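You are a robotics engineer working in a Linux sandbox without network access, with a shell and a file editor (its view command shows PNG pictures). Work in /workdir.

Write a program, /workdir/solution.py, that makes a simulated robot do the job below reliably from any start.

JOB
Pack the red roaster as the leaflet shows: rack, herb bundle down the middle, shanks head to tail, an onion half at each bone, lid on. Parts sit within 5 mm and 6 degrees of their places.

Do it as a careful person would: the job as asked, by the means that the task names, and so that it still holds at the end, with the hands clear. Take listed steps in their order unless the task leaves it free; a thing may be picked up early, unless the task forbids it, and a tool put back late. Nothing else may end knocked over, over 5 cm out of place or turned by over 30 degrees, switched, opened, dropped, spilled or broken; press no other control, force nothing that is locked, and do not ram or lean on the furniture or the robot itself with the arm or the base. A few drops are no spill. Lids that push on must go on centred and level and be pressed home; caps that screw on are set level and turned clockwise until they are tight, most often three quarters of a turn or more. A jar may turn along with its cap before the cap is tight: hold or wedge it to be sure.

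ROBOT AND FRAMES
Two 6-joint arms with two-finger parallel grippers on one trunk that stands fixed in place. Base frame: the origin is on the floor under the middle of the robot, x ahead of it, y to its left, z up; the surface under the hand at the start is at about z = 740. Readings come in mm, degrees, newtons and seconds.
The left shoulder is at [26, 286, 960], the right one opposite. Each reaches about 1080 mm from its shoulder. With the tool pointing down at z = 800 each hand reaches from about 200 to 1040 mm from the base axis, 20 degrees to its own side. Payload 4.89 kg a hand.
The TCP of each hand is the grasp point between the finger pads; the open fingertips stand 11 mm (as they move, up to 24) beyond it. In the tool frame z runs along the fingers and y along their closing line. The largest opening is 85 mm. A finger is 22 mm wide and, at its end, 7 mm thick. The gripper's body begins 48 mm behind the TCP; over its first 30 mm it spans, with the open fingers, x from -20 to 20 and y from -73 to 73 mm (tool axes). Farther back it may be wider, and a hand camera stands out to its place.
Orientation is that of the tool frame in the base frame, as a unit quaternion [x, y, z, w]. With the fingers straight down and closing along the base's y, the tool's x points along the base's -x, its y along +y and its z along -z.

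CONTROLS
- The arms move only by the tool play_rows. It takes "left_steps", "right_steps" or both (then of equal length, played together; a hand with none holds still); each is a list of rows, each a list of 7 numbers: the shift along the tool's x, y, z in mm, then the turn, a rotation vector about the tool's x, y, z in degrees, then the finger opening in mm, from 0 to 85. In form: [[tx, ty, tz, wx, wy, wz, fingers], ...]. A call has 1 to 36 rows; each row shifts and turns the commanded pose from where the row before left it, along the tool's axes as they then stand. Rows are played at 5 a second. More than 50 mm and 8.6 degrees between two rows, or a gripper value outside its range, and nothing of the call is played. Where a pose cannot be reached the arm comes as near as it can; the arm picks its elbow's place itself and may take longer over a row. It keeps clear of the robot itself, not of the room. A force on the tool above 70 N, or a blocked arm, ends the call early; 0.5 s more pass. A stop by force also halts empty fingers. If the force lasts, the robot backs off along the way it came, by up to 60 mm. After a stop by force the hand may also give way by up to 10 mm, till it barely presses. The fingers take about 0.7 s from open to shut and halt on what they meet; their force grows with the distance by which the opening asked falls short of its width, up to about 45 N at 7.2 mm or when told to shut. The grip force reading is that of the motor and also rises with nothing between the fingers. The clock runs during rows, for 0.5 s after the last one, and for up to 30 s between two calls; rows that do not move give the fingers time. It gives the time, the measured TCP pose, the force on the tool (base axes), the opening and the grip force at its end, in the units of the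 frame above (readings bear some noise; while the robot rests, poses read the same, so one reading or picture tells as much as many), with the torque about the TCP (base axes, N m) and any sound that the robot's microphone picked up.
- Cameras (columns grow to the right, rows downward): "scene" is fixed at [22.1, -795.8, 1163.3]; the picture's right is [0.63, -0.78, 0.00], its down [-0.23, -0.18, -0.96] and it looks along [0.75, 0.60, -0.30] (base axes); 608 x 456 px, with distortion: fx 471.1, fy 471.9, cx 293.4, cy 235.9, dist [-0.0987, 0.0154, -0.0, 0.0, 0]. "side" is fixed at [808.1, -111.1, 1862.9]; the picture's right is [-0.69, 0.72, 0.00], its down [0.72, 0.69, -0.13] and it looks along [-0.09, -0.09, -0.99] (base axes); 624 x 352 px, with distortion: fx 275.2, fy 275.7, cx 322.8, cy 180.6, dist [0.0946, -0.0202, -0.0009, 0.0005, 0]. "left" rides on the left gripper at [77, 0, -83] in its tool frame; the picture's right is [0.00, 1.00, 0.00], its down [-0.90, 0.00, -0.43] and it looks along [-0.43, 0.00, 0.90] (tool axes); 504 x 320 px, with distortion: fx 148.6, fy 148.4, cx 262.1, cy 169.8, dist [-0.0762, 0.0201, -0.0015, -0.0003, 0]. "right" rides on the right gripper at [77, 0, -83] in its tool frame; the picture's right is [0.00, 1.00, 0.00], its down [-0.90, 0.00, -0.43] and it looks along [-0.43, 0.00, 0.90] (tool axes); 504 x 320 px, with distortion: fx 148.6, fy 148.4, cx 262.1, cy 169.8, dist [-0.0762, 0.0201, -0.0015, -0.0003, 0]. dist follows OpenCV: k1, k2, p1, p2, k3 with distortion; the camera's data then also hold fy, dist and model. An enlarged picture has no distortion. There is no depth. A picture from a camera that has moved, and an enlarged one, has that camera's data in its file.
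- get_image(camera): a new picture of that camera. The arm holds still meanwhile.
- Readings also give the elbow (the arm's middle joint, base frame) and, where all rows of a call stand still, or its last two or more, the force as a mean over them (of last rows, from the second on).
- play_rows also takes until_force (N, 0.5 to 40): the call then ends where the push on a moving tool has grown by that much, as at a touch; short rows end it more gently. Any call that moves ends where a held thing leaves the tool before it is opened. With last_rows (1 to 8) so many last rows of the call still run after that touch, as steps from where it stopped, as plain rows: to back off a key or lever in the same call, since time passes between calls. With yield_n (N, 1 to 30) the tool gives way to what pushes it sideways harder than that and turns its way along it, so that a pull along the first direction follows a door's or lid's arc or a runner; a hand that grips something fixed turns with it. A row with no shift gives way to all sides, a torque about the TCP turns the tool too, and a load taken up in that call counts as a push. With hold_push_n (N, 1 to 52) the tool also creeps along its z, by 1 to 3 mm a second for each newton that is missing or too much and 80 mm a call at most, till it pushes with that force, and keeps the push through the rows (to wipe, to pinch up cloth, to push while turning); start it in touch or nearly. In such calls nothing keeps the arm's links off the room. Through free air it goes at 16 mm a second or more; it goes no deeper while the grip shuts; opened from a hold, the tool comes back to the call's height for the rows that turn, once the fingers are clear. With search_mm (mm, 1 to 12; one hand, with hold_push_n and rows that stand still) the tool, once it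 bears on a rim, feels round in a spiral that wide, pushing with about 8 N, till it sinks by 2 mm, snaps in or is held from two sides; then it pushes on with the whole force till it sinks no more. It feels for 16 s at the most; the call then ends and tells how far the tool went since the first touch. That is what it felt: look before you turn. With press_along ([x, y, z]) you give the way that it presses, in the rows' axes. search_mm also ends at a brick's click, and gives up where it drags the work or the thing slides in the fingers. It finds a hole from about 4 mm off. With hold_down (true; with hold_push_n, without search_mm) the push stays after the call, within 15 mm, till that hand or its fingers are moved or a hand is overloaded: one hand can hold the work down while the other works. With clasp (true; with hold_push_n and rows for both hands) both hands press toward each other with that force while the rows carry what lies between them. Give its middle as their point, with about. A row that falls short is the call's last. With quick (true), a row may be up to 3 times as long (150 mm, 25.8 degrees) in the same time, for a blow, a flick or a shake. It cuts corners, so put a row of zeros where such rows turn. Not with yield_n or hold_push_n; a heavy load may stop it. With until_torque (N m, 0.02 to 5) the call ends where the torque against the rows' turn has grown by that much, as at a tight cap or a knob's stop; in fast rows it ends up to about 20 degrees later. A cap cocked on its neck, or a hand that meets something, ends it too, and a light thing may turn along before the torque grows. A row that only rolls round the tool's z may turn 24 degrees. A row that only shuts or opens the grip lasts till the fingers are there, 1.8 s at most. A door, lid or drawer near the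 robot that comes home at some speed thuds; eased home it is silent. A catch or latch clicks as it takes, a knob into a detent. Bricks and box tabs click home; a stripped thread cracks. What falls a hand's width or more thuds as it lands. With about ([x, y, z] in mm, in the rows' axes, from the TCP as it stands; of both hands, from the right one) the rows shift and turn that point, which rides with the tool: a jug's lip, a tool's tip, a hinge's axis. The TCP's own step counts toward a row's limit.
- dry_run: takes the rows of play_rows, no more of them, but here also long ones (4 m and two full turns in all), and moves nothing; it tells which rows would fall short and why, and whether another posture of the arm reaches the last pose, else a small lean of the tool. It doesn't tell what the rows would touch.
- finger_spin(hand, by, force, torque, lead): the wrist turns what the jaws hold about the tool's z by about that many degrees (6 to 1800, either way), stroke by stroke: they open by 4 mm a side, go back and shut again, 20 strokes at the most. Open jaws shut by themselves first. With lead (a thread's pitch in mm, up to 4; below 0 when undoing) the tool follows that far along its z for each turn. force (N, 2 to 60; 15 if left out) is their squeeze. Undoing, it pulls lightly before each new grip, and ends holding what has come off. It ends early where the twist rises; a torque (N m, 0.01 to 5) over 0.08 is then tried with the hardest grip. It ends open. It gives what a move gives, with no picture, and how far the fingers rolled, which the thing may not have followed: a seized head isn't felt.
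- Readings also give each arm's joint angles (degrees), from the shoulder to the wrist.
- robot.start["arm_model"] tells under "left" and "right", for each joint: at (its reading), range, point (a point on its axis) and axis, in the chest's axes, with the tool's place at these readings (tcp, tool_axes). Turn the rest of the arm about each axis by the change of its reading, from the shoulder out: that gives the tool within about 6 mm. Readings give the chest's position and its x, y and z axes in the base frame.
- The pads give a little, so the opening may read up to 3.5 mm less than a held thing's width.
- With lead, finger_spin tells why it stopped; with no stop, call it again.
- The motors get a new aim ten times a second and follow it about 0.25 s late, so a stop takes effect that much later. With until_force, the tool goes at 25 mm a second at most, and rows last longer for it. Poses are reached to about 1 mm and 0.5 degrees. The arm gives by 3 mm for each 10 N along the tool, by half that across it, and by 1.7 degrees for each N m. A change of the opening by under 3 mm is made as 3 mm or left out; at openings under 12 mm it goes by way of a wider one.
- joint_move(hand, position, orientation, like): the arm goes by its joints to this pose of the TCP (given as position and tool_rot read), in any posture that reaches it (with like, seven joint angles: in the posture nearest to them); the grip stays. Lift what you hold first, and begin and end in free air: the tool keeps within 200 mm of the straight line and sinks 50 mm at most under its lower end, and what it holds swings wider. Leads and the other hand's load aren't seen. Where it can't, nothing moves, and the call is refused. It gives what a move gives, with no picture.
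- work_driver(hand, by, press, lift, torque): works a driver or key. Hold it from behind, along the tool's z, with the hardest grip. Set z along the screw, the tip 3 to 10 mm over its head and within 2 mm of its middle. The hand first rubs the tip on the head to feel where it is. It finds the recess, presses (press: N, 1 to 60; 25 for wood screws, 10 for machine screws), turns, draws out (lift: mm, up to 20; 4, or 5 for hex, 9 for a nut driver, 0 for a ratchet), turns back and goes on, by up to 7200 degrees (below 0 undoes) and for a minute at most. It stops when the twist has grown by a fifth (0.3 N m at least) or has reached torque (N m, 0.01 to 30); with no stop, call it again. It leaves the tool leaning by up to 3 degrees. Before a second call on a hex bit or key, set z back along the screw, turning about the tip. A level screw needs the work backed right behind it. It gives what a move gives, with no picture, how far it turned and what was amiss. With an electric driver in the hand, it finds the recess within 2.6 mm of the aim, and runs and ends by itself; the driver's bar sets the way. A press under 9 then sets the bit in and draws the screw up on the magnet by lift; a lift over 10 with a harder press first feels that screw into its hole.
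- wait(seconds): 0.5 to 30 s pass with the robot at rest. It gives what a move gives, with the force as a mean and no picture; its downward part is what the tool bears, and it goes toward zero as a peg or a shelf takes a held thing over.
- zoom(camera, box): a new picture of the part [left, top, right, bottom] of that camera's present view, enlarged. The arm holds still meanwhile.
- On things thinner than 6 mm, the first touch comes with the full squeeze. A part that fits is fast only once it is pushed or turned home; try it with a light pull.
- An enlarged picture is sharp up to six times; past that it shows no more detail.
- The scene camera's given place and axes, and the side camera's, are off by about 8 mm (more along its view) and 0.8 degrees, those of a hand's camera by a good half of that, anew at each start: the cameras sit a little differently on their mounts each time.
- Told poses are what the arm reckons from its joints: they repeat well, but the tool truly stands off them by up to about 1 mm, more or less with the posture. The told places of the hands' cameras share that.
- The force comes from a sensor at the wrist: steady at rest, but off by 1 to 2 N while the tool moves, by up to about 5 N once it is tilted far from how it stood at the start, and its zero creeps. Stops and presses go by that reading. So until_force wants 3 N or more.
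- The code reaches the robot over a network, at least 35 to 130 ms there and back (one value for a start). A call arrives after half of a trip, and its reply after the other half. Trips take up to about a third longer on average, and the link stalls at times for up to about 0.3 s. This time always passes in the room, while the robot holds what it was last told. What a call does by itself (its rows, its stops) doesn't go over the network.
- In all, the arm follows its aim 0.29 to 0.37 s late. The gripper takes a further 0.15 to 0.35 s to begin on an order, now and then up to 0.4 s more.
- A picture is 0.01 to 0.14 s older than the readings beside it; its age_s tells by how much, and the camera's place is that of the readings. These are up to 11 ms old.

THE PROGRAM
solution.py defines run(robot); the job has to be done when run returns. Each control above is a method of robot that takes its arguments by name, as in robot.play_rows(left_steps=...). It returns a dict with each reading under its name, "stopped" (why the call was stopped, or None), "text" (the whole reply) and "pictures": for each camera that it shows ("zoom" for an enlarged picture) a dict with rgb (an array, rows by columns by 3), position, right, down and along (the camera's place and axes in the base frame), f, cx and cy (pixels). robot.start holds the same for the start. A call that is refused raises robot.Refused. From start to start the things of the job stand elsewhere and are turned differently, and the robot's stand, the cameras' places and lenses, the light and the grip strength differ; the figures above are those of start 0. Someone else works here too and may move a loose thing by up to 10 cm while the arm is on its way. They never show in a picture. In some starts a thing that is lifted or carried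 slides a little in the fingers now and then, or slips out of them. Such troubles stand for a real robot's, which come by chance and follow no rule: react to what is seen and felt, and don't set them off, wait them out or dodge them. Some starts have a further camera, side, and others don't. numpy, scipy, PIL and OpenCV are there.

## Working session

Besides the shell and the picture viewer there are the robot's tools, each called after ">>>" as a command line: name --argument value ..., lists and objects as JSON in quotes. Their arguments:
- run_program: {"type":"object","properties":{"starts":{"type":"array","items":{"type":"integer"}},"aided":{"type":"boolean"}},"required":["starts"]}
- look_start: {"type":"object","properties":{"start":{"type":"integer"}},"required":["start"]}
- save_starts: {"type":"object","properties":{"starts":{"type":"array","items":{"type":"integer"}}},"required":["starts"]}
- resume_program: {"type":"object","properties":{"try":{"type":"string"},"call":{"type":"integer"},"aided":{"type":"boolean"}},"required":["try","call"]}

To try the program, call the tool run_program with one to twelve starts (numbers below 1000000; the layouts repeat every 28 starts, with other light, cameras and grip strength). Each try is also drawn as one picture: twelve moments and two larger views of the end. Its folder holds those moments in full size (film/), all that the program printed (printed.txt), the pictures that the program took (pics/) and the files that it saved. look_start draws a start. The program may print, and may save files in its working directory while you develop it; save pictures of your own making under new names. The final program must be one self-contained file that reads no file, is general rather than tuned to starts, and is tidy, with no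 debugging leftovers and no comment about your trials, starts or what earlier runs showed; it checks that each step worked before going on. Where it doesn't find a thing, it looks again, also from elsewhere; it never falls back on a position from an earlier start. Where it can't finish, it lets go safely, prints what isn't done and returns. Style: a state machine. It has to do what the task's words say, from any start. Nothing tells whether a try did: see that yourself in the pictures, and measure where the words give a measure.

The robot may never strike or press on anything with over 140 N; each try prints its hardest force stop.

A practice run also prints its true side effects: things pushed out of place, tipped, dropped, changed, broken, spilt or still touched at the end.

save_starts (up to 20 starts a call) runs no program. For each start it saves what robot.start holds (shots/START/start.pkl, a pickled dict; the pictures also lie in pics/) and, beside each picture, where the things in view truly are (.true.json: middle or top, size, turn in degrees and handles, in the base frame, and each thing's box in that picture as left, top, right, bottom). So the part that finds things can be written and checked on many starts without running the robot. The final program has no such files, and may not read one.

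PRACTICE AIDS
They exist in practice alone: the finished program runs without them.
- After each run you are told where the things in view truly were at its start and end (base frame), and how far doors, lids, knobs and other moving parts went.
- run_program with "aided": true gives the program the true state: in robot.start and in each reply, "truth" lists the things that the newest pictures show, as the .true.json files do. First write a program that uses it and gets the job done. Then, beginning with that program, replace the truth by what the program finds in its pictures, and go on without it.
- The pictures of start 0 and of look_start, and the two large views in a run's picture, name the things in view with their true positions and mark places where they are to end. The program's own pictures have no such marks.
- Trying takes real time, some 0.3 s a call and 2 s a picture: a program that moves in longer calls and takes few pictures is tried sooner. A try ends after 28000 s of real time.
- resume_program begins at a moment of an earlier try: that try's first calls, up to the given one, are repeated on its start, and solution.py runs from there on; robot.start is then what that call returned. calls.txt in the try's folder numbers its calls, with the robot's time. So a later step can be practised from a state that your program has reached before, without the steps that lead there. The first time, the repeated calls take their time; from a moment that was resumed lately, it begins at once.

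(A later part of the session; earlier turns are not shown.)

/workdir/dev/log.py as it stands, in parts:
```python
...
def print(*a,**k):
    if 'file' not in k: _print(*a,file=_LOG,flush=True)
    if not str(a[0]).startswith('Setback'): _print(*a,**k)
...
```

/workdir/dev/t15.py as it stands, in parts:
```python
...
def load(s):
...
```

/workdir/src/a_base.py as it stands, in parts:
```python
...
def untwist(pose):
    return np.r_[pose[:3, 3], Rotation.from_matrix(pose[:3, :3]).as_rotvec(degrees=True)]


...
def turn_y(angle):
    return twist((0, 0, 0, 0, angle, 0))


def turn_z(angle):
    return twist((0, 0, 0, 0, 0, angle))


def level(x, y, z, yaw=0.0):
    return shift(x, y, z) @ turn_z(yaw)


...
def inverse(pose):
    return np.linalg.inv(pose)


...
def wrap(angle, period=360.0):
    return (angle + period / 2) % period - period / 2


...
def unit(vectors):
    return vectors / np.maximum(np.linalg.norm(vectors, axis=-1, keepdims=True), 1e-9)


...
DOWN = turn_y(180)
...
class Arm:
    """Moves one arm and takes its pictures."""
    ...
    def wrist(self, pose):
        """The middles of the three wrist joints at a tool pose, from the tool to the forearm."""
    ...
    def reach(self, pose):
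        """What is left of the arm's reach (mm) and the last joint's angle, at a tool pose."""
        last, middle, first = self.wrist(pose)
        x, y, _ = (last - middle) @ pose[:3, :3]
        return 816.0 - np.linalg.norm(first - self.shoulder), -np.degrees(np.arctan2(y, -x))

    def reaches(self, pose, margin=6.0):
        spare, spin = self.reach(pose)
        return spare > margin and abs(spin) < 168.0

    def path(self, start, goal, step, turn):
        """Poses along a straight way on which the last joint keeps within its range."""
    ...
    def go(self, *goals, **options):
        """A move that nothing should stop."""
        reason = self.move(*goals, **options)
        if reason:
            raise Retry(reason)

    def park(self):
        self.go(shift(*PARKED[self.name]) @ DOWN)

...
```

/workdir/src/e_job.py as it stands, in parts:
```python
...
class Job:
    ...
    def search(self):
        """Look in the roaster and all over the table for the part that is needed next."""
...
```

```bash
cd /workdir; cut -c1-900 runs/027_start0/log.txt | grep -v -i "^left_\|^chest" | head -120
```

```text
21 {'stopped': None, 'text': "right hand would fall short: row 21 (row 21: the arm would meet the robot's body; short by 4.0 mm and 6.0 degrees; no clear posture reaches the last pose from here; it does with the tool turned by [6.0, -10.0, 28.0] degrees about the base axes)", 'right hand would fall short': "row 21 (row 21: the arm would meet the robot's body; short by 4.0 mm and 6.0 degrees; no clear posture reaches the last pose from here; it does with the tool turned by [6.0, -10.0, 28.0] degrees about the base axes)", 'truth': [{'name': 'red roaster', 'centre': [752.0, -324.0, 784.0], 'size': [180.0, 290.0, 88.0], 'yaw': -88.0, 'tilt': 0, 'foot_top_z': [740.0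, 828.0]}, {'name': 'roasting rack', 'centre': [750.0, -125.0, 771.0], 'size': [149.0, 219.0, 62.0], 'yaw': -95.0, 'tilt': 0, 'foot_top_z': [740.0, 802.0]}, {'name': 'seared lamb shank', 'centre': [724.0, 101.0, 778.0], 'size': [1
clock: 12.4
right_position: [871.0, -51.1, 1016.1]
right_tool_rot: [0.71, -0.457, 0.476, 0.246]
right_ft_force: [-0.2, 0.5, 0.8]
right_torque: [-0.05, -0.04, 0.0]
right_width: 85.1
right_finger_force: 0.0
right_joint angles: [29.9, 68.3, 0.0, 21.5, 89.8, 154.9, -84.6]
right_elbow: [398.9, -217.2, 1116.9]
right hand out of reach, approached as far as the arm can: row 21 (row 21: the arm would meet the robot's body; short by 4.0 mm and 6.0 degrees)
right joints allow a turn about the tool's z of: [100.0, 0.0]
10 {'stopped': None, 'text': "right hand would fall short: row 1, 2, 3, 4, 5, 6, 7, 8, 9, 10 (row 1: the arm would meet the robot's body; short by 14.0 mm and 1.0 degrees; no clear posture reaches the last pose from here; it does with the tool turned by [11.0, 2.0, 10.0] degrees about the base axes)", 'right hand would fall short': "row 1, 2, 3, 4, 5, 6, 7, 8, 9, 10 (row 1: the arm would meet the robot's body; short by 14.0 mm and 1.0 degrees; no clear posture reaches the last pose from here; it does with the tool turned by [11.0, 2.0, 10.0] degrees about the base axes)", 'truth': [{'name': 'red roaster', 'centre': [752.0, -324.0, 784.0], 'size': [180.0, 290.0, 88.0], 'yaw': -88.0, 'tilt': 0, 'foot_top_z': [740.0, 828.0]}, {'name': 'roasting rack', 'centre': [750.0, -125.0, 771.0], 'size': [149.0, 219.0, 62.0], 'yaw': -95.0, 'tilt': 0, 'foot_top_z': [740.0, 802.0]}, {'name': 'seared lamb
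17 {'stopped': None, 'text': "right hand would fall short: row 1, 2, 3, 4, 5, 6, 7, 8, 9, 10, 11, 12, 13, 14, 15, 16, 17 (row 1: the arm would meet the robot's body; short by 13.0 mm and 0.0 degrees; no clear posture reaches the last pose from here; it does with the tool turned by [11.0, 2.0, 10.0] degrees about the base axes)", 'right hand would fall short': "row 1, 2, 3, 4, 5, 6, 7, 8, 9, 10, 11, 12, 13, 14, 15, 16, 17 (row 1: the arm would meet the robot's body; short by 13.0 mm and 0.0 degrees; no clear posture reaches the last pose from here; it does with the tool turned by [11.0, 2.0, 10.0] degrees about the base axes)", 'truth': [{'name': 'red roaster', 'centre': [752.0, -324.0, 784.0], 'size': [180.0, 290.0, 88.0], 'yaw': -88.0, 'tilt': 0, 'foot_top_z': [740.0, 828.0]}, {'name': 'roasting rack', 'centre': [750.0, -125.0, 771.0], 'size': [149.0, 219.0, 62.0], 'yaw': -95.0, 'tilt':
200 49.55271571939227 clock: 13.5
right_position: [871.0, -51.2, 1016.0]
right_tool_rot: [0.71, -0.457, 0.476, 0.246]
right_ft_force: [-0.2, 0.3, 0.9]
right_torque: [-0.02, -0.03, 0.01]
right_width: 85.1
right_finger_force: 0.0
right_joint angles: [29.9, 68.3, 0.0, 21.5, 89.8, 154.9, -84.6]
right_elbow: [398.9, -217.2, 1116.9]
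right hand out of reach, approached as far as the arm can: row 1 (row 1: the arm would meet the robot's body; short by 12.0 mm and 2.0 degrees)
right joints allow a turn about the tool's z of: [100.0, 0.0]
170 78.40581022838997 clock: 14.4
right_position: [870.9, -51.2, 1014.9]
right_tool_rot: [0.71, -0.457, 0.476, 0.246]
right_ft_force: [-0.5, 0.5, 0.9]
right_torque: [-0.04, -0.04, 0.03]
right_width: 85.1
right_finger_force: 0.1
right_joint angles: [29.9, 68.3, 0.0, 21.7, 90.0, 154.9, -84.6]
right_elbow: [398.9, -217.2, 1116.9]
right hand out of reach, approached as far as the arm can: row 1 (row 1: the arm would meet the robot's body; short by 12.0 mm and 1.0 degrees)
right joints allow a turn about the tool's z of: [100.0, 0.0]
140 108.37994422977955 clock: 15.3
right_position: [870.9, -51.2, 1014.9]
right_tool_rot: [0.71, -0.457, 0.476, 0.246]
right_ft_force: [-0.4, 0.8, 0.9]
right_torque: [-0.06, -0.04, -0.01]
right_width: 85.1
right_finger_force: 0.0
right_joint angles: [29.9, 68.3, 0.0, 21.7, 90.0, 154.9, -84.6]
right_elbow: [398.9, -217.2, 1116.9]
right hand out of reach, approached as far as the arm can: row 1 (row 1: the arm would meet the robot's body; short by 14.0 mm and 1.0 degrees)
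right joints allow a turn about the tool's z of: [100.0, 0.0]
120 128.36941406361825 clock: 16.2
right_position: [870.9, -51.2, 1014.9]
right_tool_rot: [0.71, -0.457, 0.476, 0.246]
right_ft_force: [-0.4, 0.6, 0.8]
right_torque: [-0.06, -0.05, 0.0]
right_width: 85.1
right_finger_force: 0.1
right_joint angles: [29.9, 68.3, 0.0, 21.7, 90.0, 154.9, -84.6]
right_elbow: [398.9, -217.2, 1116.9]
right hand out of reach, approached as far as the arm can: row 1 (row 1: the arm would meet the robot's body; short by 14.0 mm and 1.0 degrees)
right joints allow a turn about the tool's z of: [100.0, 0.0]
100 148.36172222923008 clock: 17.1
right_position: [870.9, -51.2, 1014.9]
right_tool_rot: [0.71, -0.457, 0.476, 0.246]
right_ft_force: [-0.6, 0.5, 0.8]
right_torque: [-0.06, -0.06, 0.03]
right_width: 85.1
right_finger_force: 0.1
right_joint angles: [29.9, 68.3, 0.0, 21.7, 90.0, 154.9, -84.6]
right_elbow: [398.9, -217.2, 1116.9]
right hand out of reach, approached as far as the arm can: row 1 (row 1: the arm would meet the robot's body; short by 15.0 mm and 1.0 degrees)
right joints allow a turn about the tool's z of: [100.0, 0.0]
```

```bash
cd /workdir; cat src/a_base.py > solution.py; cat >> solution.py <<'E'
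def run(robot):
    import pickle
    rng=np.random.default_rng(1);out=[]
    arms={n:Arm(robot,n) for n in ('left','right')}
    for name in ('right','left'):
        arm=arms[name];arms['left' if name=='right' else 'right'].park()
        arm.go(level(700,-150*(1 if name=='right' else -1),950,0)@DOWN)
        n=0
        while n<(700 if name=='right' else 300):
            y=rng.uniform(-560,330) if name=='right' else rng.uniform(-100,560)
            az=rng.uniform(0,360);tilt=rng.uniform(25,80)
            pose=level(rng.uniform(600,1000),y,rng.uniform(760,950),az)@turn_y(tilt)@turn_z(rng.uniform(0,360))@DOWN
            if not arm.reaches(pose): continue
            n+=1
            poses=[arm.pose]+arm.path(arm.pose,pose,60,12)
            rows=[[*map(float,untwist(inverse(a)@b)),62.0] for a,b in zip(poses,poses[1:])]
            try: r=robot.dry_run(**{name+'_steps':rows[:36]})
            except robot.Refused as e: r={'text':'REFUSED '+str(e)}
            out.append((name,pose,poses,r['text']))
    pickle.dump((out,{k:v for k,v in robot.start.items() if k!='pictures'}),open('data.pkl','wb'))
E
```

```text
(no output)
```

>>> run_program --starts '[0]' --aided true

```text
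start 0: the program ran to its end; ended at 60 s after 1004 calls; force stops 0; side effects: none; picture: runs/028_start0/film.png
truly, at the start (base frame, mm): red roaster middle [752.0, -324.0, 784.0], turned -88.0 degrees; roasting rack middle [750.0, -125.0, 771.0], turned -95.0 degrees; seared lamb shank middle [724.0, 101.0, 778.0], turned -1.0 degrees; red onion half middle [834.0, 146.0, 763.0], turned 82.0 degrees; seared lamb shank middle [723.0, 23.0, 778.0], turned -1.0 degrees; red onion half middle [839.0, 13.0, 766.0], turned 86.0 degrees; herb bundle middle [970.0, 122.0, 761.0], turned 180.0 degrees; red roaster lid middle [753.0, -538.0, 770.0], turned -89.0 degrees; white prep board middle [815.0, 61.0, 746.0], turned -91.0 degrees
truly, at the end (base frame, mm): red roaster middle [752.0, -324.0, 784.0], turned -88.0 degrees; roasting rack middle [750.0, -125.0, 771.0], turned -95.0 degrees; seared lamb shank middle [724.0, 101.0, 778.0], turned -1.0 degrees; red onion half middle [834.0, 146.0, 763.0], turned 82.0 degrees; seared lamb shank middle [723.0, 23.0, 778.0], turned -1.0 degrees; red onion half middle [839.0, 13.0, 766.0], turned 86.0 degrees; herb bundle middle [970.0, 122.0, 761.0], turned 180.0 degrees; red roaster lid middle [753.0, -538.0, 770.0], turned -89.0 degrees; white prep board middle [815.0, 61.0, 746.0], turned -91.0 degrees
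```

```bash
cd /workdir; cat > dev/t37.py <<'E'
import sys;sys.path.insert(0,'/workdir/dev')
from off import *
import re,collections
out,st=pickle.load(open('runs/028_start0/data.pkl','rb'))
class Rb: pass
rb=Rb();rb.start=dict(st,pictures=pickle.load(open('shots/0/start.pkl','rb'))['pictures'])
A={n:Arm(rb,n) for n in('left','right')}
def ang(arm,pose):
    last,mid,first=arm.wrist(pose)
    lat=unit(first-mid)
    q5=np.degrees(np.arccos(np.clip(pose[:3,2]@lat,-1,1)))
    d=first-arm.shoulder;r=np.linalg.norm(d)
    el=np.degrees(np.arccos(np.clip((r*r-425**2-392**2)/(2*425*392),-1,1)))
    up=np.degrees(np.arctan2(d[2],np.hypot(d[0],d[1])))
    fore=up-np.degrees(np.arcsin(425*np.sin(np.radians(el))/r))
    w=last-mid;h=unit(d*[1,1,0]);link=np.degrees(np.arctan2(w[2],w@h))
    return q5,wrap(link-fore),arm.reach(pose)[1],el
c=collections.Counter();rows=[]
for name,pose,poses,text in out:
    arm=A[name];m=re.search(r'\(row (\d+): ([^;]*);',text)
    why=m.group(2) if m else text[:40]
    c[name,why]+=1
    if m: rows.append((name,why,int(m.group(1)),len(poses)-1,ang(arm,poses[int(m.group(1))]),poses[int(m.group(1))][:3,3],ang(arm,pose)))
print(c)
for r in sorted(rows,key=lambda r:(r[1],r[4][0])): print(r[0][0],r[1][:25],r[2],r[3],np.round(r[4]),np.round(r[5]),np.round(r[6]))
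ok=np.array([ang(A[n],p) for n,p,_,t in out if 'short' not in t]);print(len(ok),ok.min(0),ok.max(0))
E
python3 dev/t37.py | cut -c1-200 | awk 'NR<3 || NR%2==0' | head -120
```

```text
Counter({('right', 'every row is in reach'): 685, ('left', 'every row is in reach'): 290, ('right', "the arm would meet the robot's body"): 15, ('left', "the arm would meet the robot's body"): 10})
l the arm would meet the ro 15 15 [ 14.  42. 122.  16.] [988. 469. 940.] [ 14.  42. 122.  16.]
r the arm would meet the ro 11 11 [ 22.  95.  81. 111.] [ 619. -247.  807.] [ 22.  95.  81. 111.]
r the arm would meet the ro 10 10 [ 25.  71. -98.  94.] [653. -76. 831.] [ 25.  71. -98.  94.]
r the arm would meet the ro 8 8 [ 26.  56. -65.  91.] [ 728. -230.  892.] [ 26.  56. -65.  91.]
l the arm would meet the ro 15 16 [  27.   38. -108.   66.] [744.  19. 845.] [  22.   36. -116.   64.]
l the arm would meet the ro 7 7 [28. 45. 27. 83.] [781. 481. 906.] [28. 45. 27. 83.]
l the arm would meet the ro 13 15 [  29.   20. -104.   76.] [774. 382. 895.] [  20.   21. -121.   76.]
l the arm would meet the ro 11 11 [  30.   97. -117.   99.] [750. 475. 935.] [  30.   97. -117.   99.]
r the arm would meet the ro 7 7 [ 31.  13. -38.  76.] [ 719. -226.  830.] [ 31.  13. -38.  76.]
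l the arm would meet the ro 14 14 [  31.   21. -111.   45.] [872. 180. 795.] [  31.   21. -111.   45.]
l the arm would meet the ro 16 18 [  31.   10. -124.   81.] [685. 206. 941.] [  24.    3. -136.   81.]
r the arm would meet the ro 15 15 [ 31.  24. 118.  55.] [795. -66. 823.] [ 31.  24. 118.  55.]
l the arm would meet the ro 14 15 [  34.   38. -138.   51.] [929. 361. 894.] [  30.   42. -152.   47.]
```

```bash
cd /workdir; python3 dev/t37.py | cut -c1-200 | tail -5
```

```text
r the arm would meet the ro 17 19 [ 31.   9. 128.  63.] [627.  82. 942.] [ 26.  -4. 139.  55.]
r the arm would meet the ro 15 15 [ 31.  24. 118.  55.] [795. -66. 823.] [ 31.  24. 118.  55.]
r the arm would meet the ro 13 14 [ 32.  73. 132.  75.] [ 864. -400.  886.] [ 29.  81. 148.  71.]
l the arm would meet the ro 14 15 [  34.   38. -138.   51.] [929. 361. 894.] [  30.   42. -152.   47.]
975 [  12.41  -77.27 -167.9    16.41] [169.36 174.44 167.3  139.79]
```

```bash
cd /workdir; python3 dev/sum.py runs/025_start10 runs/025_start105 | cut -c1-330 | sed 's/scan(\])//g'
```

```text
== runs/025_start10
 =0
c37 p17 rack m[ 0.8,-1.0,0.0 y-0.2 t0] x-79.0 room 12.0/3.2 R g0.93 f29.0 c0.87 h0.1 =1
c59 p23 herb m[ -0.7,1.2,0.0 y-0.6 t0] x-0.0 room 12.0/12.0 L g0.95 f13.7 c0.95 h-3.1
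c78 p27 herb m[ 1.1,-0.1,0.0 y-0.0 t0] x-0.0 room 12.0/12.0 R g0.92 f12.7 c0.90 <SLIP forced at [ 0.  0. 70.]> <the held thing left the tool> scan('herb bundle ERR(1.1,-1.2,-0.4 y-0.6 t0)']) =2
c106 p36 shank m[ 0.5,-0.8,0.0 y0.7 t0] x4.0 room 12.0/1.4 R g0.96 f17.4 c0.87 h-0.7 =3
c131 p43 shank m[ 1.4,1.2,0.0 y-0.2 t0] x-24.0 room 12.0/12.0 R g0.98 f21.7 c0.96 h0.2
c151 p47 shank m[ 1.5,-0.1,0.0 y0.3 t0] x4.0 room 12.0/1.0 R g0.89 f21.2 c0.71 h0.1 =4
c176 p54 onion m[ -0.0,0.9,-0.0 y0.0 t0] x-0.0 room 12.0/12.0 L g0.83 f24.8 c0.85 h-0.0
c195 p58 onion m[ 0.9,0.7,0.0 y0.0 t0] x-2.1 room 12.0/1.0 R g0.82 f25.2 c0.82 <SLIP forced at [  0.  -0. 111.]> <SOUND ['heard: thud']> <the held thing left the tool> scan('onion half ERR(0.6,-0.2,0.9 y0.0 t0)']) =5
c221 p67 onion m[ -0.4,1.1,-0.0 y0.0 t0] x-0.0 room 12.0/12.0 L g0.82 f27.1 c0.85 h0.3
c240 p71 onion m[ 1.0,0.1,0.0 y0.0 t0] x-2.1 room 12.0/0.5 R g1.00 f24.5 <SLIP forced at [  0.2  28.6 124.2]> <the held thing left the tool> scan('onion half ERR(0.6,-1.6,0.2 y0.0 t180)']) !onionLOST[0.5,-2.1,0.2 y0.0 t180] <the onion half is not where it was in the roaster> scan('onion half ERR(1.0,-1.3,0.4 y0.0 t180)']) !onion
c270 p82 onion x12.4 room 0.3/12.0 R g0.16 <the onion half has moved> !onion~[3.2,2.2,26.7 y0.0 t180] =5
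c280 p85 onion x-13.6 room 0.2/12.0 R g0.67 <the onion half has moved> !onion~[2.7,1.8,23.7 y0.0 t180] =5
c290 p88 onion x12.4 room 1.3/12.0 R g0.15 <the fingers have not closed on the onion half as they should> !onionLOST[6.1,1.7,23.7 y0.0 t180] <the onion half is not where it was in the roaster> scan('onion half ERR(2.4,-2.6,1.9 y0.0 t180)']) !onionLOST[2.7,-2.5,1.9 y0.0 t180] <the onion half is not where it was in the roaster> sc
c330 p103 onion x-8.9 room 5.5/12.0 R g0.55 <the fingers have not closed on the onion half as they should> !onionLOST[3.7,-2.4,21.4 y0.0 t180] <the onion half is not where it was in the roaster> scan('onion half ERR(2.2,-2.0,1.5 y0.0 t180)']) !onionLOST[2.0,-1.8,1.5 y0.0 t180] <the onion half is not where it was in the roaster> 
END t=779 real 986 setbacks 15 transfers 14 pics 118
== runs/025_start105
 =0
c45 p21 rack m[ 0.2,0.5,0.0 y0.0 t0] x-79.0 room 12.0/3.2 R g0.95 f32.7 c0.89 h0.5 =1
c67 p27 herb m[ 1.8,-0.3,-0.0 y-0.2 t60] x-0.0 room 12.0/12.0 L g0.94 <the fingers did not get to the herb bundle>   =1
c92 p36 herb m[ 1.9,-0.2,-0.0 y-0.1 t60] x-0.0 room 12.0/12.0 L g0.95 f11.6 c0.89 h-2.4
c111 p40 herb m[ -0.0,1.4,0.0 y0.1 t60] x-0.0 room 12.0/12.0 R g0.95 f11.9 <SLIP forced at [-31.8  80.  128.4]> <the held thing left the tool> scan('herb bundle ERR(0.6,0.8,-1.0 y-0.4 t121)'])   =1
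c143 p51 herb x-0.0 room 9.8/12.0 R g0.95 f12.6 c0.78 h0.1 =2    scan('shank ERR(-0.5,3.1,-0.6 y0.8 t103)']) =2
c184 p66 shank m[ -0.1,1.5,0.0 y-0.3 t0] x4.0 room 12.0/0.9 R g0.98 f17.4 <SLIP forced at [-25.2  81.5 114.5]> <the held thing left the tool>  scan('shank ERR(0.4,1.2,2.4 y-0.0 t46)']) =2
c210 p75 shank m[~ -1.7,-0.4,6.0 y4.1 t46]
c214 p77 shank m[~ 1.5,-1.4,0.3 y-0.5 t46] <no grip on the shank> =2
c229 p81 shank m[LOST ~ 25.5,-22.4,-1.7 y-8.5 t0] <The shank is not where it was.> scan('shank ERR(-0.3,0.3,0.7 y-0.1 t0)']) =2
c241 p87 shank m[ -0.1,0.1,0.0 y-0.2 t0] x-24.0 room 2.0/12.0 R g0.89 f17.6 c0.98 h0.6
c260 p91 shank m[ 0.9,-0.1,0.0 y0.3 t0] x4.0 room 12.0/0.8 R g0.89 f17.7 c0.86 h-0.2 =3
c284 p98 shank m[~ 0.0,-0.1,0.6 y0.3 t103] x-27.4 room 12.0/12.0 L g0.87 f18.5 c0.91 h1.6
c304 p102 shank m[~ -0.5,2.7,0.4 y-0.5 t53] x-24.0 room 12.0/8.9 R g0.99 f17.7 c0.93 h0.3
c324 p106 shank m[ 0.3,2.0,0.0 y0.4 t0] x4.0 room 12.0/1.5 R g0.95 f17.8 c0.76 <SLIP forced at [ 0.  0. 70.]> <the held thing left the tool> scan('shank ERR(0.8,2.0,-3.4 y-0.5 t48)']) !shank~[0.5,2.1,-2.2 y-0.2 t48] =2
c352 p115 shank x4.0 room 0.5/12.0 R g0.84 f16.6 c0.96 h0.5 !shank~[0.4,2.1,-1.2 y-0.2 t48] =1
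c372 p119 shank
c372 p119 herb <no grip on the shank> !shank~[0.2,2.0,-0.8 y-0.3 t48] =1
c381 p121 shank x-27.4 room -0.3/12.0 R g0.92 f17.1 c0.96 h0.1 =1
c400 p125 herb x-0.0 room 12.0/12.0 R g0.89 f12.1 c0.78 h-0.0 =2
c419 p130 shank m[ 0.8,2.1,-0.0 y0.0 t0] x4.0 room 12.0/1.5 R g0.95 f17.5 c0.78 h0.3 =3
c443 p137 shank m[ 1.3,1.2,0.0 y-0.2 t0] x3.9 room 8.5/-0.3 R g0.88 f17.9 c0.87 h0.2 =4
c467 p144 onion m[ 0.4,1.9,0.0 y0.0 t0] x-0.5 room 12.0/2.2 R g0.83 f19.5 c0.84 <SLIP forced at [  0.   -0.  109.6]> <SOUND ['heard: thud']> <the held thing left the tool> scan('onion half ERR(0.3,0.9,-0.5 y0.0 t0)']) =4
c492 p153 onion x-1.1 room 1.1/1.0 R g0.79 f16.7 <SLIP after 1.2s moved [-0.2  0.  39.3] carry> <the held thing left the tool> scan('onion half ERR(-0.0,0.6,0.7 y0.0 t0)']) =4
c509 p158 onion x-1.1 room 1.2/1.0 R g0.77 f18.7 <SLIP after 1.2s moved [-0.2  0.1 40.4] carry> <the held thing left the tool> scan('onion half ERR(-0.0,1.2,-0.0 y0.0 t0)']) =4
c526 p163 onion x-0.2 room -0.4/0.6 R g0.80 f19.3 c0.85 h-0.0 =5
c545 p168 onion m[ 1.3,-0.5,0.0 y0.0 t0] x-0.0 room 12.0/12.0 L g0.87 f19.8 c0.79 h0.1
c564 p172 onion m[ 0.1,1.6,0.0 y0.0 t0] x-2.1 room 12.0/1.0 R g1.00 f19.2 <SLIP forced at [  0.4  27.5 124.9]> <the held thing left the tool> scan('onion half ERR(0.5,0.3,-1.6 y0.0 t180)']) !onion~[2.1,0.4,-4.6 y0.0 t180] =5
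c586 p179 onion x-12.1 room 0.4/12.0 R g0.39 <the fingers did not get to the onion half> !onionLOST[-1.7,5.6,-4.6 y0.0 t180] <the onion half is not where it was in the roaster> scan('onion half ERR(0.4,1.5,-1.2 y0.0 t180)']) !onionLOST[0.2,1.4,-1.2 y0.0 t180] <the onion half is not where it was in the roaster> scan('onion half E
c613 p190 onion x-10.3 room 1.3/12.0 R g0.24 <the onion half has moved> !onion~[2.4,1.4,-4.8 y0.0 t180] =5
c623 p193 onion x-10.3 room -1.2/12.0 R g0.25 <the onion half has moved> !onion~[2.4,1.2,-3.8 y0.0 t180] =5
c633 p196 onion x-10.3 room 0.7/12.0 R g0.26 f19.1 c0.86 h-2.2 =5
c651 p200 onion m[~ ] x5.6 room 12.0/12.0 R g0.96 f19.5 c1.00 h1.1
c669 p204 onion m[~ -0.7,1.6,2.1 y0.0 t120] x-13.8 room 10.8/11.1 R g1.00 f19.2 c0.82 h1.3
c687 p208 onion m[ -0.5,1.3,0.0 y0.0 t0]
c691 p210 onion m[ -0.4,1.4,0.0 y0.0 t0] x-2.1 room 12.0/1.0 R g0.78 f19.3 c0.88 h-0.4 =6
c714 p217 lid m[ 0.3,0.8,0.0 y-0.4 t0] x-0.0 room 12.0/12.0 R g0.92 f32.7 <SLIP forced at [-10.4 -53.1  32.9]> <the held thing left the tool>   !shank~[-0.7,-0.2,0.3 y-2.3 t0] =5
c739 p226 onion x-2.1 room 0.5/12.0 R <the force on the tool changed by as much as was asked>   =6               =6             scan(]
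END t=1916 real 2379 setbacks 17 transfers 39 pics 292
```

```bash
cd /workdir; cat dev/show.py; L=runs/025_start10/log.txt; n=$(grep -n "SLIP forced" $L | tail -1 | cut -d: -f1); sed -n "$((n)),$((n+110))p" $L | grep -v "stock\|in: [rhs]\|refit [hs]" | cut -c1-230
```

```text
import sys,pickle,numpy as np,cv2
from PIL import Image
ims=[]
for a in sys.argv[1:]:
    d,idx=a.split(':');D=pickle.load(open('/workdir/runs/%s/data.pkl'%d,'rb'))
    for i in idx.split(','):
        im=np.array(D[int(i)]['picture']['rgb']).copy();im=cv2.resize(im,(630,400),interpolation=cv2.INTER_AREA)
        cv2.putText(im,'%s %s %s'%(d[4:],i,D[int(i)]['label']),(5,18),0,0.55,(255,255,0),2);ims.append(im)
c=2 if len(ims)<=4 else 3
while len(ims)%c: ims.append(ims[0]*0)
Image.fromarray(np.vstack([np.hstack(ims[i:i+c]) for i in range(0,len(ims),c)])).save('/workdir/pics/m.png')
    SLIP forced at [  0.2  28.6 124.2]
    #253 r 4 rows ask 58.7 -> [712.6, -185.9, 910.3] F [-0.3, -0.8, -1.0] w 58.8 f 0.1 
    #254 r 3 rows ask 38.5 -> [712.6, -185.9, 910.3] F [-0.1, -0.8, -0.9] w 38.7 f 0.0 
Setback: the held thing left the tool
RECOVER t=544 call 254 pic 74 onion half right
TAKE_STOCK t=544 call 254 pic 74 onion half right
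   scan [ 710. -186.] 240 right 7s ['onion half ERR(0.6,-1.6,0.2 y0.0 t180)']
INSPECT t=548 call 258 pic 76 onion half right
   refit onion half True level (851.1,-140.7,767.2 y12.5 p-0.0 r-0.0)  ERR(1.1,-0.7,0.2 y0.0 t0) share 0.77 free (851.2,-140.7,766.6 y-0.0 p-0.9 r0.1) flat 0.78
   refit onion half False NOTLEVEL (706.5,-224.1,767.2 y-179.6 p-3.8 r-169.3)  ERR(0.5,-2.1,0.2 y0.0 t180) share 0.77 free (851.2,-140.7,766.6 y-0.0 p-0.9 r0.1) flat 0.78
Setback: the onion half is not where it was in the roaster
RECOVER t=553 call 262 pic 78 onion half right
TAKE_STOCK t=553 call 262 pic 78 onion half right
   scan [ 707. -224.] 240 right 8s ['onion half ERR(1.0,-1.3,0.4 y0.0 t180)']
INSPECT t=560 call 266 pic 80 onion half right
   refit onion half True level (851.2,-140.2,767.2 y-7.6 p-0.0 r0.0)  ERR(1.2,-0.2,0.2 y0.0 t0) share 0.79 free (850.6,-140.4,769.1 y-0.0 p-1.0 r0.3) flat 0.77
   refit onion half True NOTLEVEL (709.0,-220.8,789.3 y120.2 p55.9 r177.6)  ERR(3.0,1.2,22.3 y0.0 t180) share 0.47 free (709.0,-220.8,789.3 y120.2 p55.9 r177.6)
   roaster (779.7,-176.6,740.0 y0.1 p-0.0 r0.0)  ERR(0.7,-0.6,0.0 y0.1 t0) filled ['rack', 'herb bundle', 'left shank', 'right shank', 'far onion half']
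   in: onion half (71.6,36.2,27.2 y-7.8 p0.0 r-0.0) TRUE (71.0,36.0,27.0 y-117.0 p-0.0 r0.0) t0
   in: onion half (-70.8,-44.1,49.3 y120.0 p55.9 r177.6) TRUE (-73.0,-46.0,27.0 y114.0 p-0.0 r0.0) t180
CHOOSE t=565 call 270 pic 82 onion half right
MEASURE t=565 call 270 pic 82 onion half right
MAKE_PLAN t=565 call 270 pic 82 onion half right
   plan hold (12.4,0.0,-11.1 y180.0 p64.0 r180.0) w45.5 goal (709.7,15.3,764.8 y120.0 p-48.0 r0.0) margins 2 8 room 0.3/12.0
GRASP t=565 call 270 pic 82 onion half right
    #272 r 15 rows ask 49.5 -> [745.2, -192.5, 850.4] F [-1.5, -1.8, -0.6] w 49.5 f 0.1 
   fit1 onion half pic 82 share 0.16 delta [ 9.1 -3.6  0.4  0.   0.   0.4]  ERR(11.9,3.8,25.5 y0.0 t180) guess  ERR(3.0,1.2,22.3 y0.0 t180)
Setback: the onion half has moved
RECOVER t=584 call 273 pic 83 onion half right
    #274 r 3 rows ask 55.5 -> [745.3, -192.5, 850.5] F [-1.5, -1.6, -0.7] w 55.5 f 0.1 
TAKE_STOCK t=589 call 276 pic 83 onion half right
INSPECT t=589 call 276 pic 83 onion half right
   refit onion half True level (851.2,-140.0,767.2 y-15.0 p-0.0 r0.0)  ERR(1.2,0.0,0.2 y0.0 t0) share 0.77 free (850.4,-140.2,769.7 y-7.6 p-1.1 r0.3) flat 0.77
   refit onion half True NOTLEVEL (709.2,-219.8,793.7 y119.7 p57.4 r-174.7)  ERR(3.2,2.2,26.7 y0.0 t180) share 0.46 free (709.2,-219.8,793.7 y119.7 p57.4 r-174.7)
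   roaster (779.7,-176.4,740.0 y0.1 p-0.0 r0.0)  ERR(0.7,-0.4,0.0 y0.1 t0) filled ['rack', 'herb bundle', 'left shank', 'right shank', 'far onion half']
   in: onion half (71.5,36.2,27.2 y-15.1 p0.0 r-0.0) TRUE (71.0,36.0,27.0 y-117.0 p-0.0 r0.0) t0
   in: onion half (-70.6,-43.3,53.7 y119.6 p57.4 r-174.7) TRUE (-73.0,-46.0,27.0 y114.0 p-0.0 r0.0) t180
CHOOSE t=595 call 280 pic 85 onion half right
MEASURE t=595 call 280 pic 85 onion half right
MAKE_PLAN t=595 call 280 pic 85 onion half right
   plan hold (-13.6,0.0,-7.4 y180.0 p-80.0 r180.0) w45.5 goal (709.7,15.3,764.8 y-60.0 p48.0 r0.0) margins 2 8 room 0.2/12.0
GRASP t=595 call 280 pic 85 onion half right
    #282 r 16 rows ask 49.5 -> [756.6, -216.0, 851.6] F [-1.2, -1.5, -0.5] w 49.5 f 0.0 
   fit1 onion half pic 85 share 0.67 delta [-5.2  5.3  0.1  0.   0.  -5.7]  ERR(10.2,4.6,27.3 y0.0 t180) guess  ERR(3.2,2.2,26.7 y0.0 t180)
Setback: the onion half has moved
RECOVER t=611 call 283 pic 86 onion half right
    #284 r 3 rows ask 55.5 -> [756.7, -215.9, 851.6] F [-1.2, -1.4, -0.7] w 55.5 f 0.2 
TAKE_STOCK t=616 call 286 pic 86 onion half right
INSPECT t=616 call 286 pic 86 onion half right
   refit onion half True level (851.0,-140.1,767.2 y-2.6 p-0.0 r0.0)  ERR(1.0,-0.1,0.2 y0.0 t0) share 0.78 free (850.6,-140.2,768.3 y-0.0 p-1.0 r0.2) flat 0.78
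   refit onion half True NOTLEVEL (708.7,-220.2,790.7 y120.0 p57.4 r-179.2)  ERR(2.7,1.8,23.7 y0.0 t180) share 0.47 free (708.7,-220.2,790.7 y120.0 p57.4 r-179.2)
   roaster (779.4,-176.4,740.0 y0.1 p-0.0 r0.0)  ERR(0.4,-0.4,0.0 y0.1 t0) filled ['rack', 'herb bundle', 'left shank', 'right shank', 'far onion half']
   in: onion half (71.6,36.2,27.2 y-2.7 p0.0 r-0.0) TRUE (71.0,36.0,27.0 y-117.0 p-0.0 r0.0) t0
   in: onion half (-70.7,-43.8,50.7 y119.9 p57.4 r-179.2) TRUE (-73.0,-46.0,27.0 y114.0 p-0.0 r0.0) t180
CHOOSE t=620 call 290 pic 88 onion half right
```

```bash
cd /workdir; python3 dev/show.py 025_start10:74,75,76,77,80,81
```

```text
(no output)
```

View /workdir/pics/m.png

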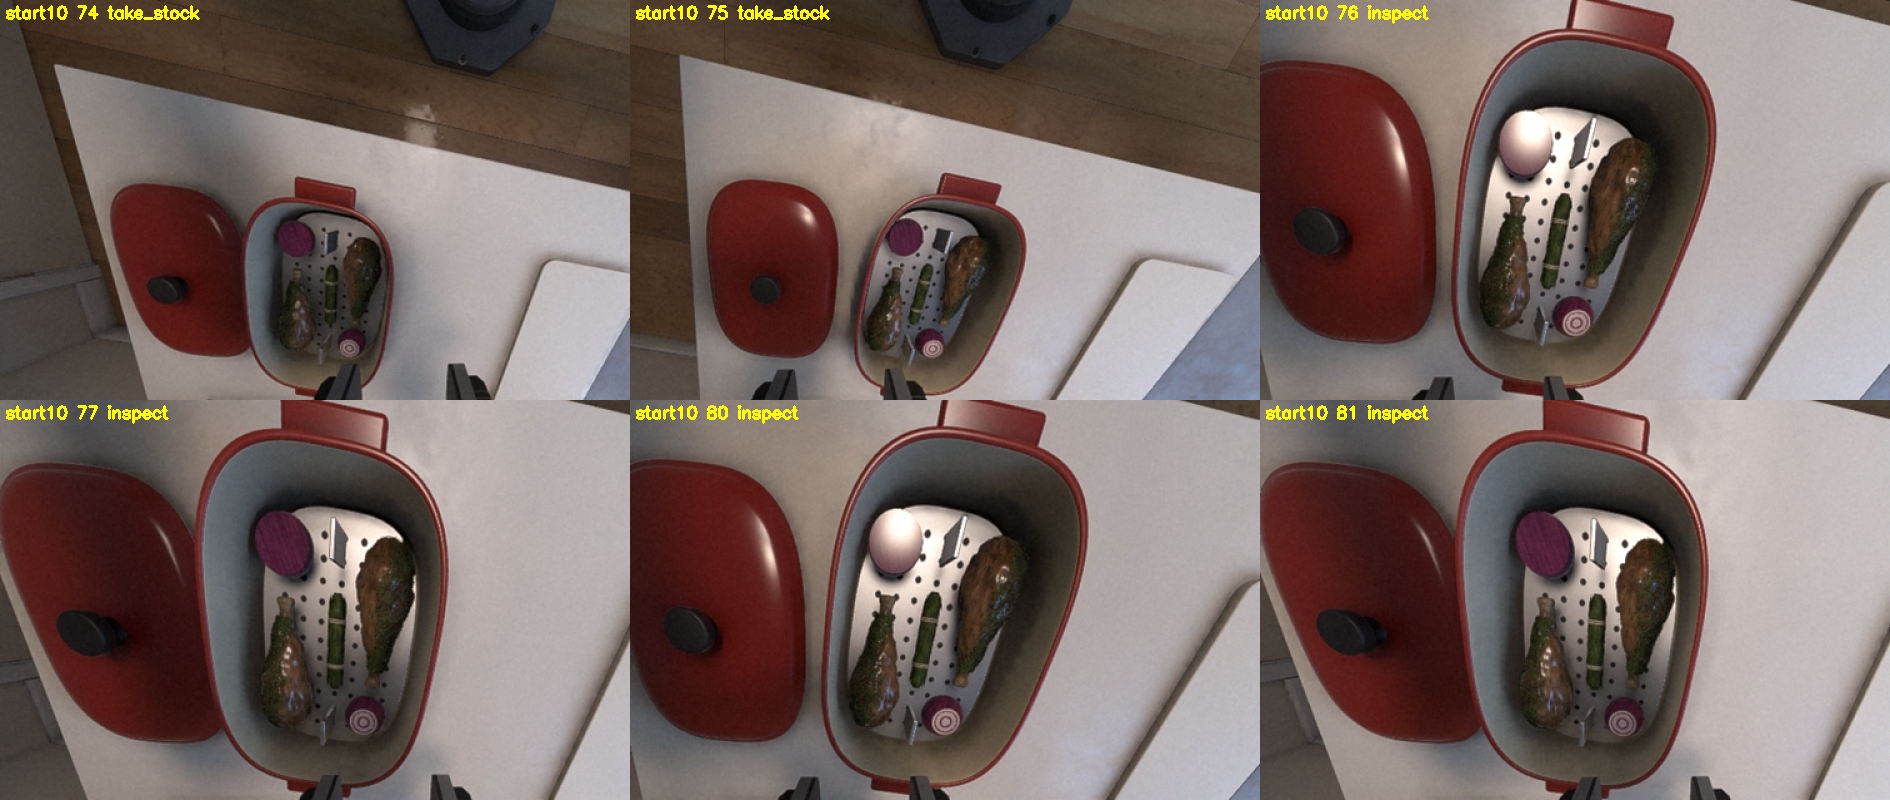

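```bash
cd /workdir; for f in runs/0{16,17,18,19,20,21,22,23,24,25}_*/log.txt; do [ -f $f ] && awk -v f=$f '/^CARRY/{c=$7" "$8} /SLIP after/{print f, c, $0}' $f; done | cut -c1-150; ls runs | wc -l; python3 - <<'E'
import pickle
D=pickle.load(open('/workdir/runs/025_start105/data.pkl','rb'))
for i in range(217,236): print(i,D[i]['label'],[(t['centre'],t['tilt']) for t in D[i]['truth'] if 'lid' in t['name']])
E
python3 dev/show.py 025_start105:220,221,222,223,224,225
```

```text
runs/021_start61/log.txt onion half     SLIP after 11.3s moved [-156.4 -252.1   61.5] set_down
runs/021_start64/log.txt onion half     SLIP after 1.2s moved [-0.2 -0.1 42. ] carry
runs/021_start64/log.txt onion half     SLIP after 1.4s moved [-0.1 -0.1 39. ] carry
runs/021_start64/log.txt onion half     SLIP after 1.1s moved [-0.1  0.  42.6] carry
runs/021_start64/log.txt onion half     SLIP after 1.2s moved [-0.7 -0.5 42.8] carry
runs/021_start64/log.txt onion half     SLIP after 1.0s moved [-0.5 -0.2 40.2] carry
runs/021_start76/log.txt herb bundle     SLIP after 11.0s moved [-263.6 -206.3   64.8] set_down
runs/021_start76/log.txt shank left     SLIP after 1.5s moved [-0.4 -0.1 74. ] carry
runs/021_start76/log.txt onion half     SLIP after 14.0s moved [   3.5 -248.1   50.3] set_down
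runs/021_start81/log.txt herb bundle     SLIP after 4.3s moved [-142.8 -105.7  130.2] carry
runs/021_start81/log.txt herb bundle     SLIP after 3.6s moved [  40.4 -107.2  142. ] carry
runs/021_start81/log.txt onion half     SLIP after 8.8s moved [  -2.9 -224.1  100. ] set_down
runs/025_start105/log.txt onion half     SLIP after 1.2s moved [-0.2  0.  39.3] carry
runs/025_start105/log.txt onion half     SLIP after 1.2s moved [-0.2  0.1 40.4] carry
runs/025_start109/log.txt shank right     SLIP after 2.6s moved [  0.6  -0.3 130.1] carry
runs/025_start109/log.txt shank right     SLIP after 1.5s moved [ 0.2  0.  85.4] carry
runs/025_start76/log.txt shank right     SLIP after 1.7s moved [ -0.2   0.3 104.4] carry
runs/025_start76/log.txt shank right     SLIP after 3.7s moved [  47.4 -113.3  127.9] carry
runs/025_start76/log.txt shank right     SLIP after 1.6s moved [ 0.1  0.3 70.8] carry
runs/025_start76/log.txt onion half     SLIP after 3.8s moved [-100.2 -116.   131.4] carry
runs/025_start76/log.txt onion half     SLIP after 5.0s moved [ -98.4 -222.4  130.8] carry
74
217 measure [([707.0, -380.0, 770.0], 0)]
218 measure [([707.0, -380.0, 770.0], 0)]
219 grasp [([707.0, -380.0, 770.0], 0)]
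220 take_stock [([748.0, -236.0, 818.0], 42)]
221 take_stock [([748.0, -236.0, 818.0], 42)]
222 take_stock [([748.0, -236.0, 818.0], 42)]
223 take_stock [([748.0, -236.0, 818.0], 42)]
224 inspect [([748.0, -236.0, 818.0], 42)]
225 inspect [([748.0, -236.0, 818.0], 42)]
226 take_stock [([738.0, -248.0, 816.0], 39)]
227 take_stock [([738.0, -248.0, 816.0], 39)]
228 take_stock [([738.0, -248.0, 816.0], 39)]
229 take_stock [([738.0, -248.0, 816.0], 39)]
230 inspect [([738.0, -248.0, 816.0], 39)]
231 inspect [([738.0, -248.0, 816.0], 39)]
232 search [([738.0, -248.0, 816.0], 39)]
233 search [([738.0, -248.0, 816.0], 39)]
234 search [([738.0, -248.0, 816.0], 39)]
235 search [([738.0, -248.0, 816.0], 39)]
```

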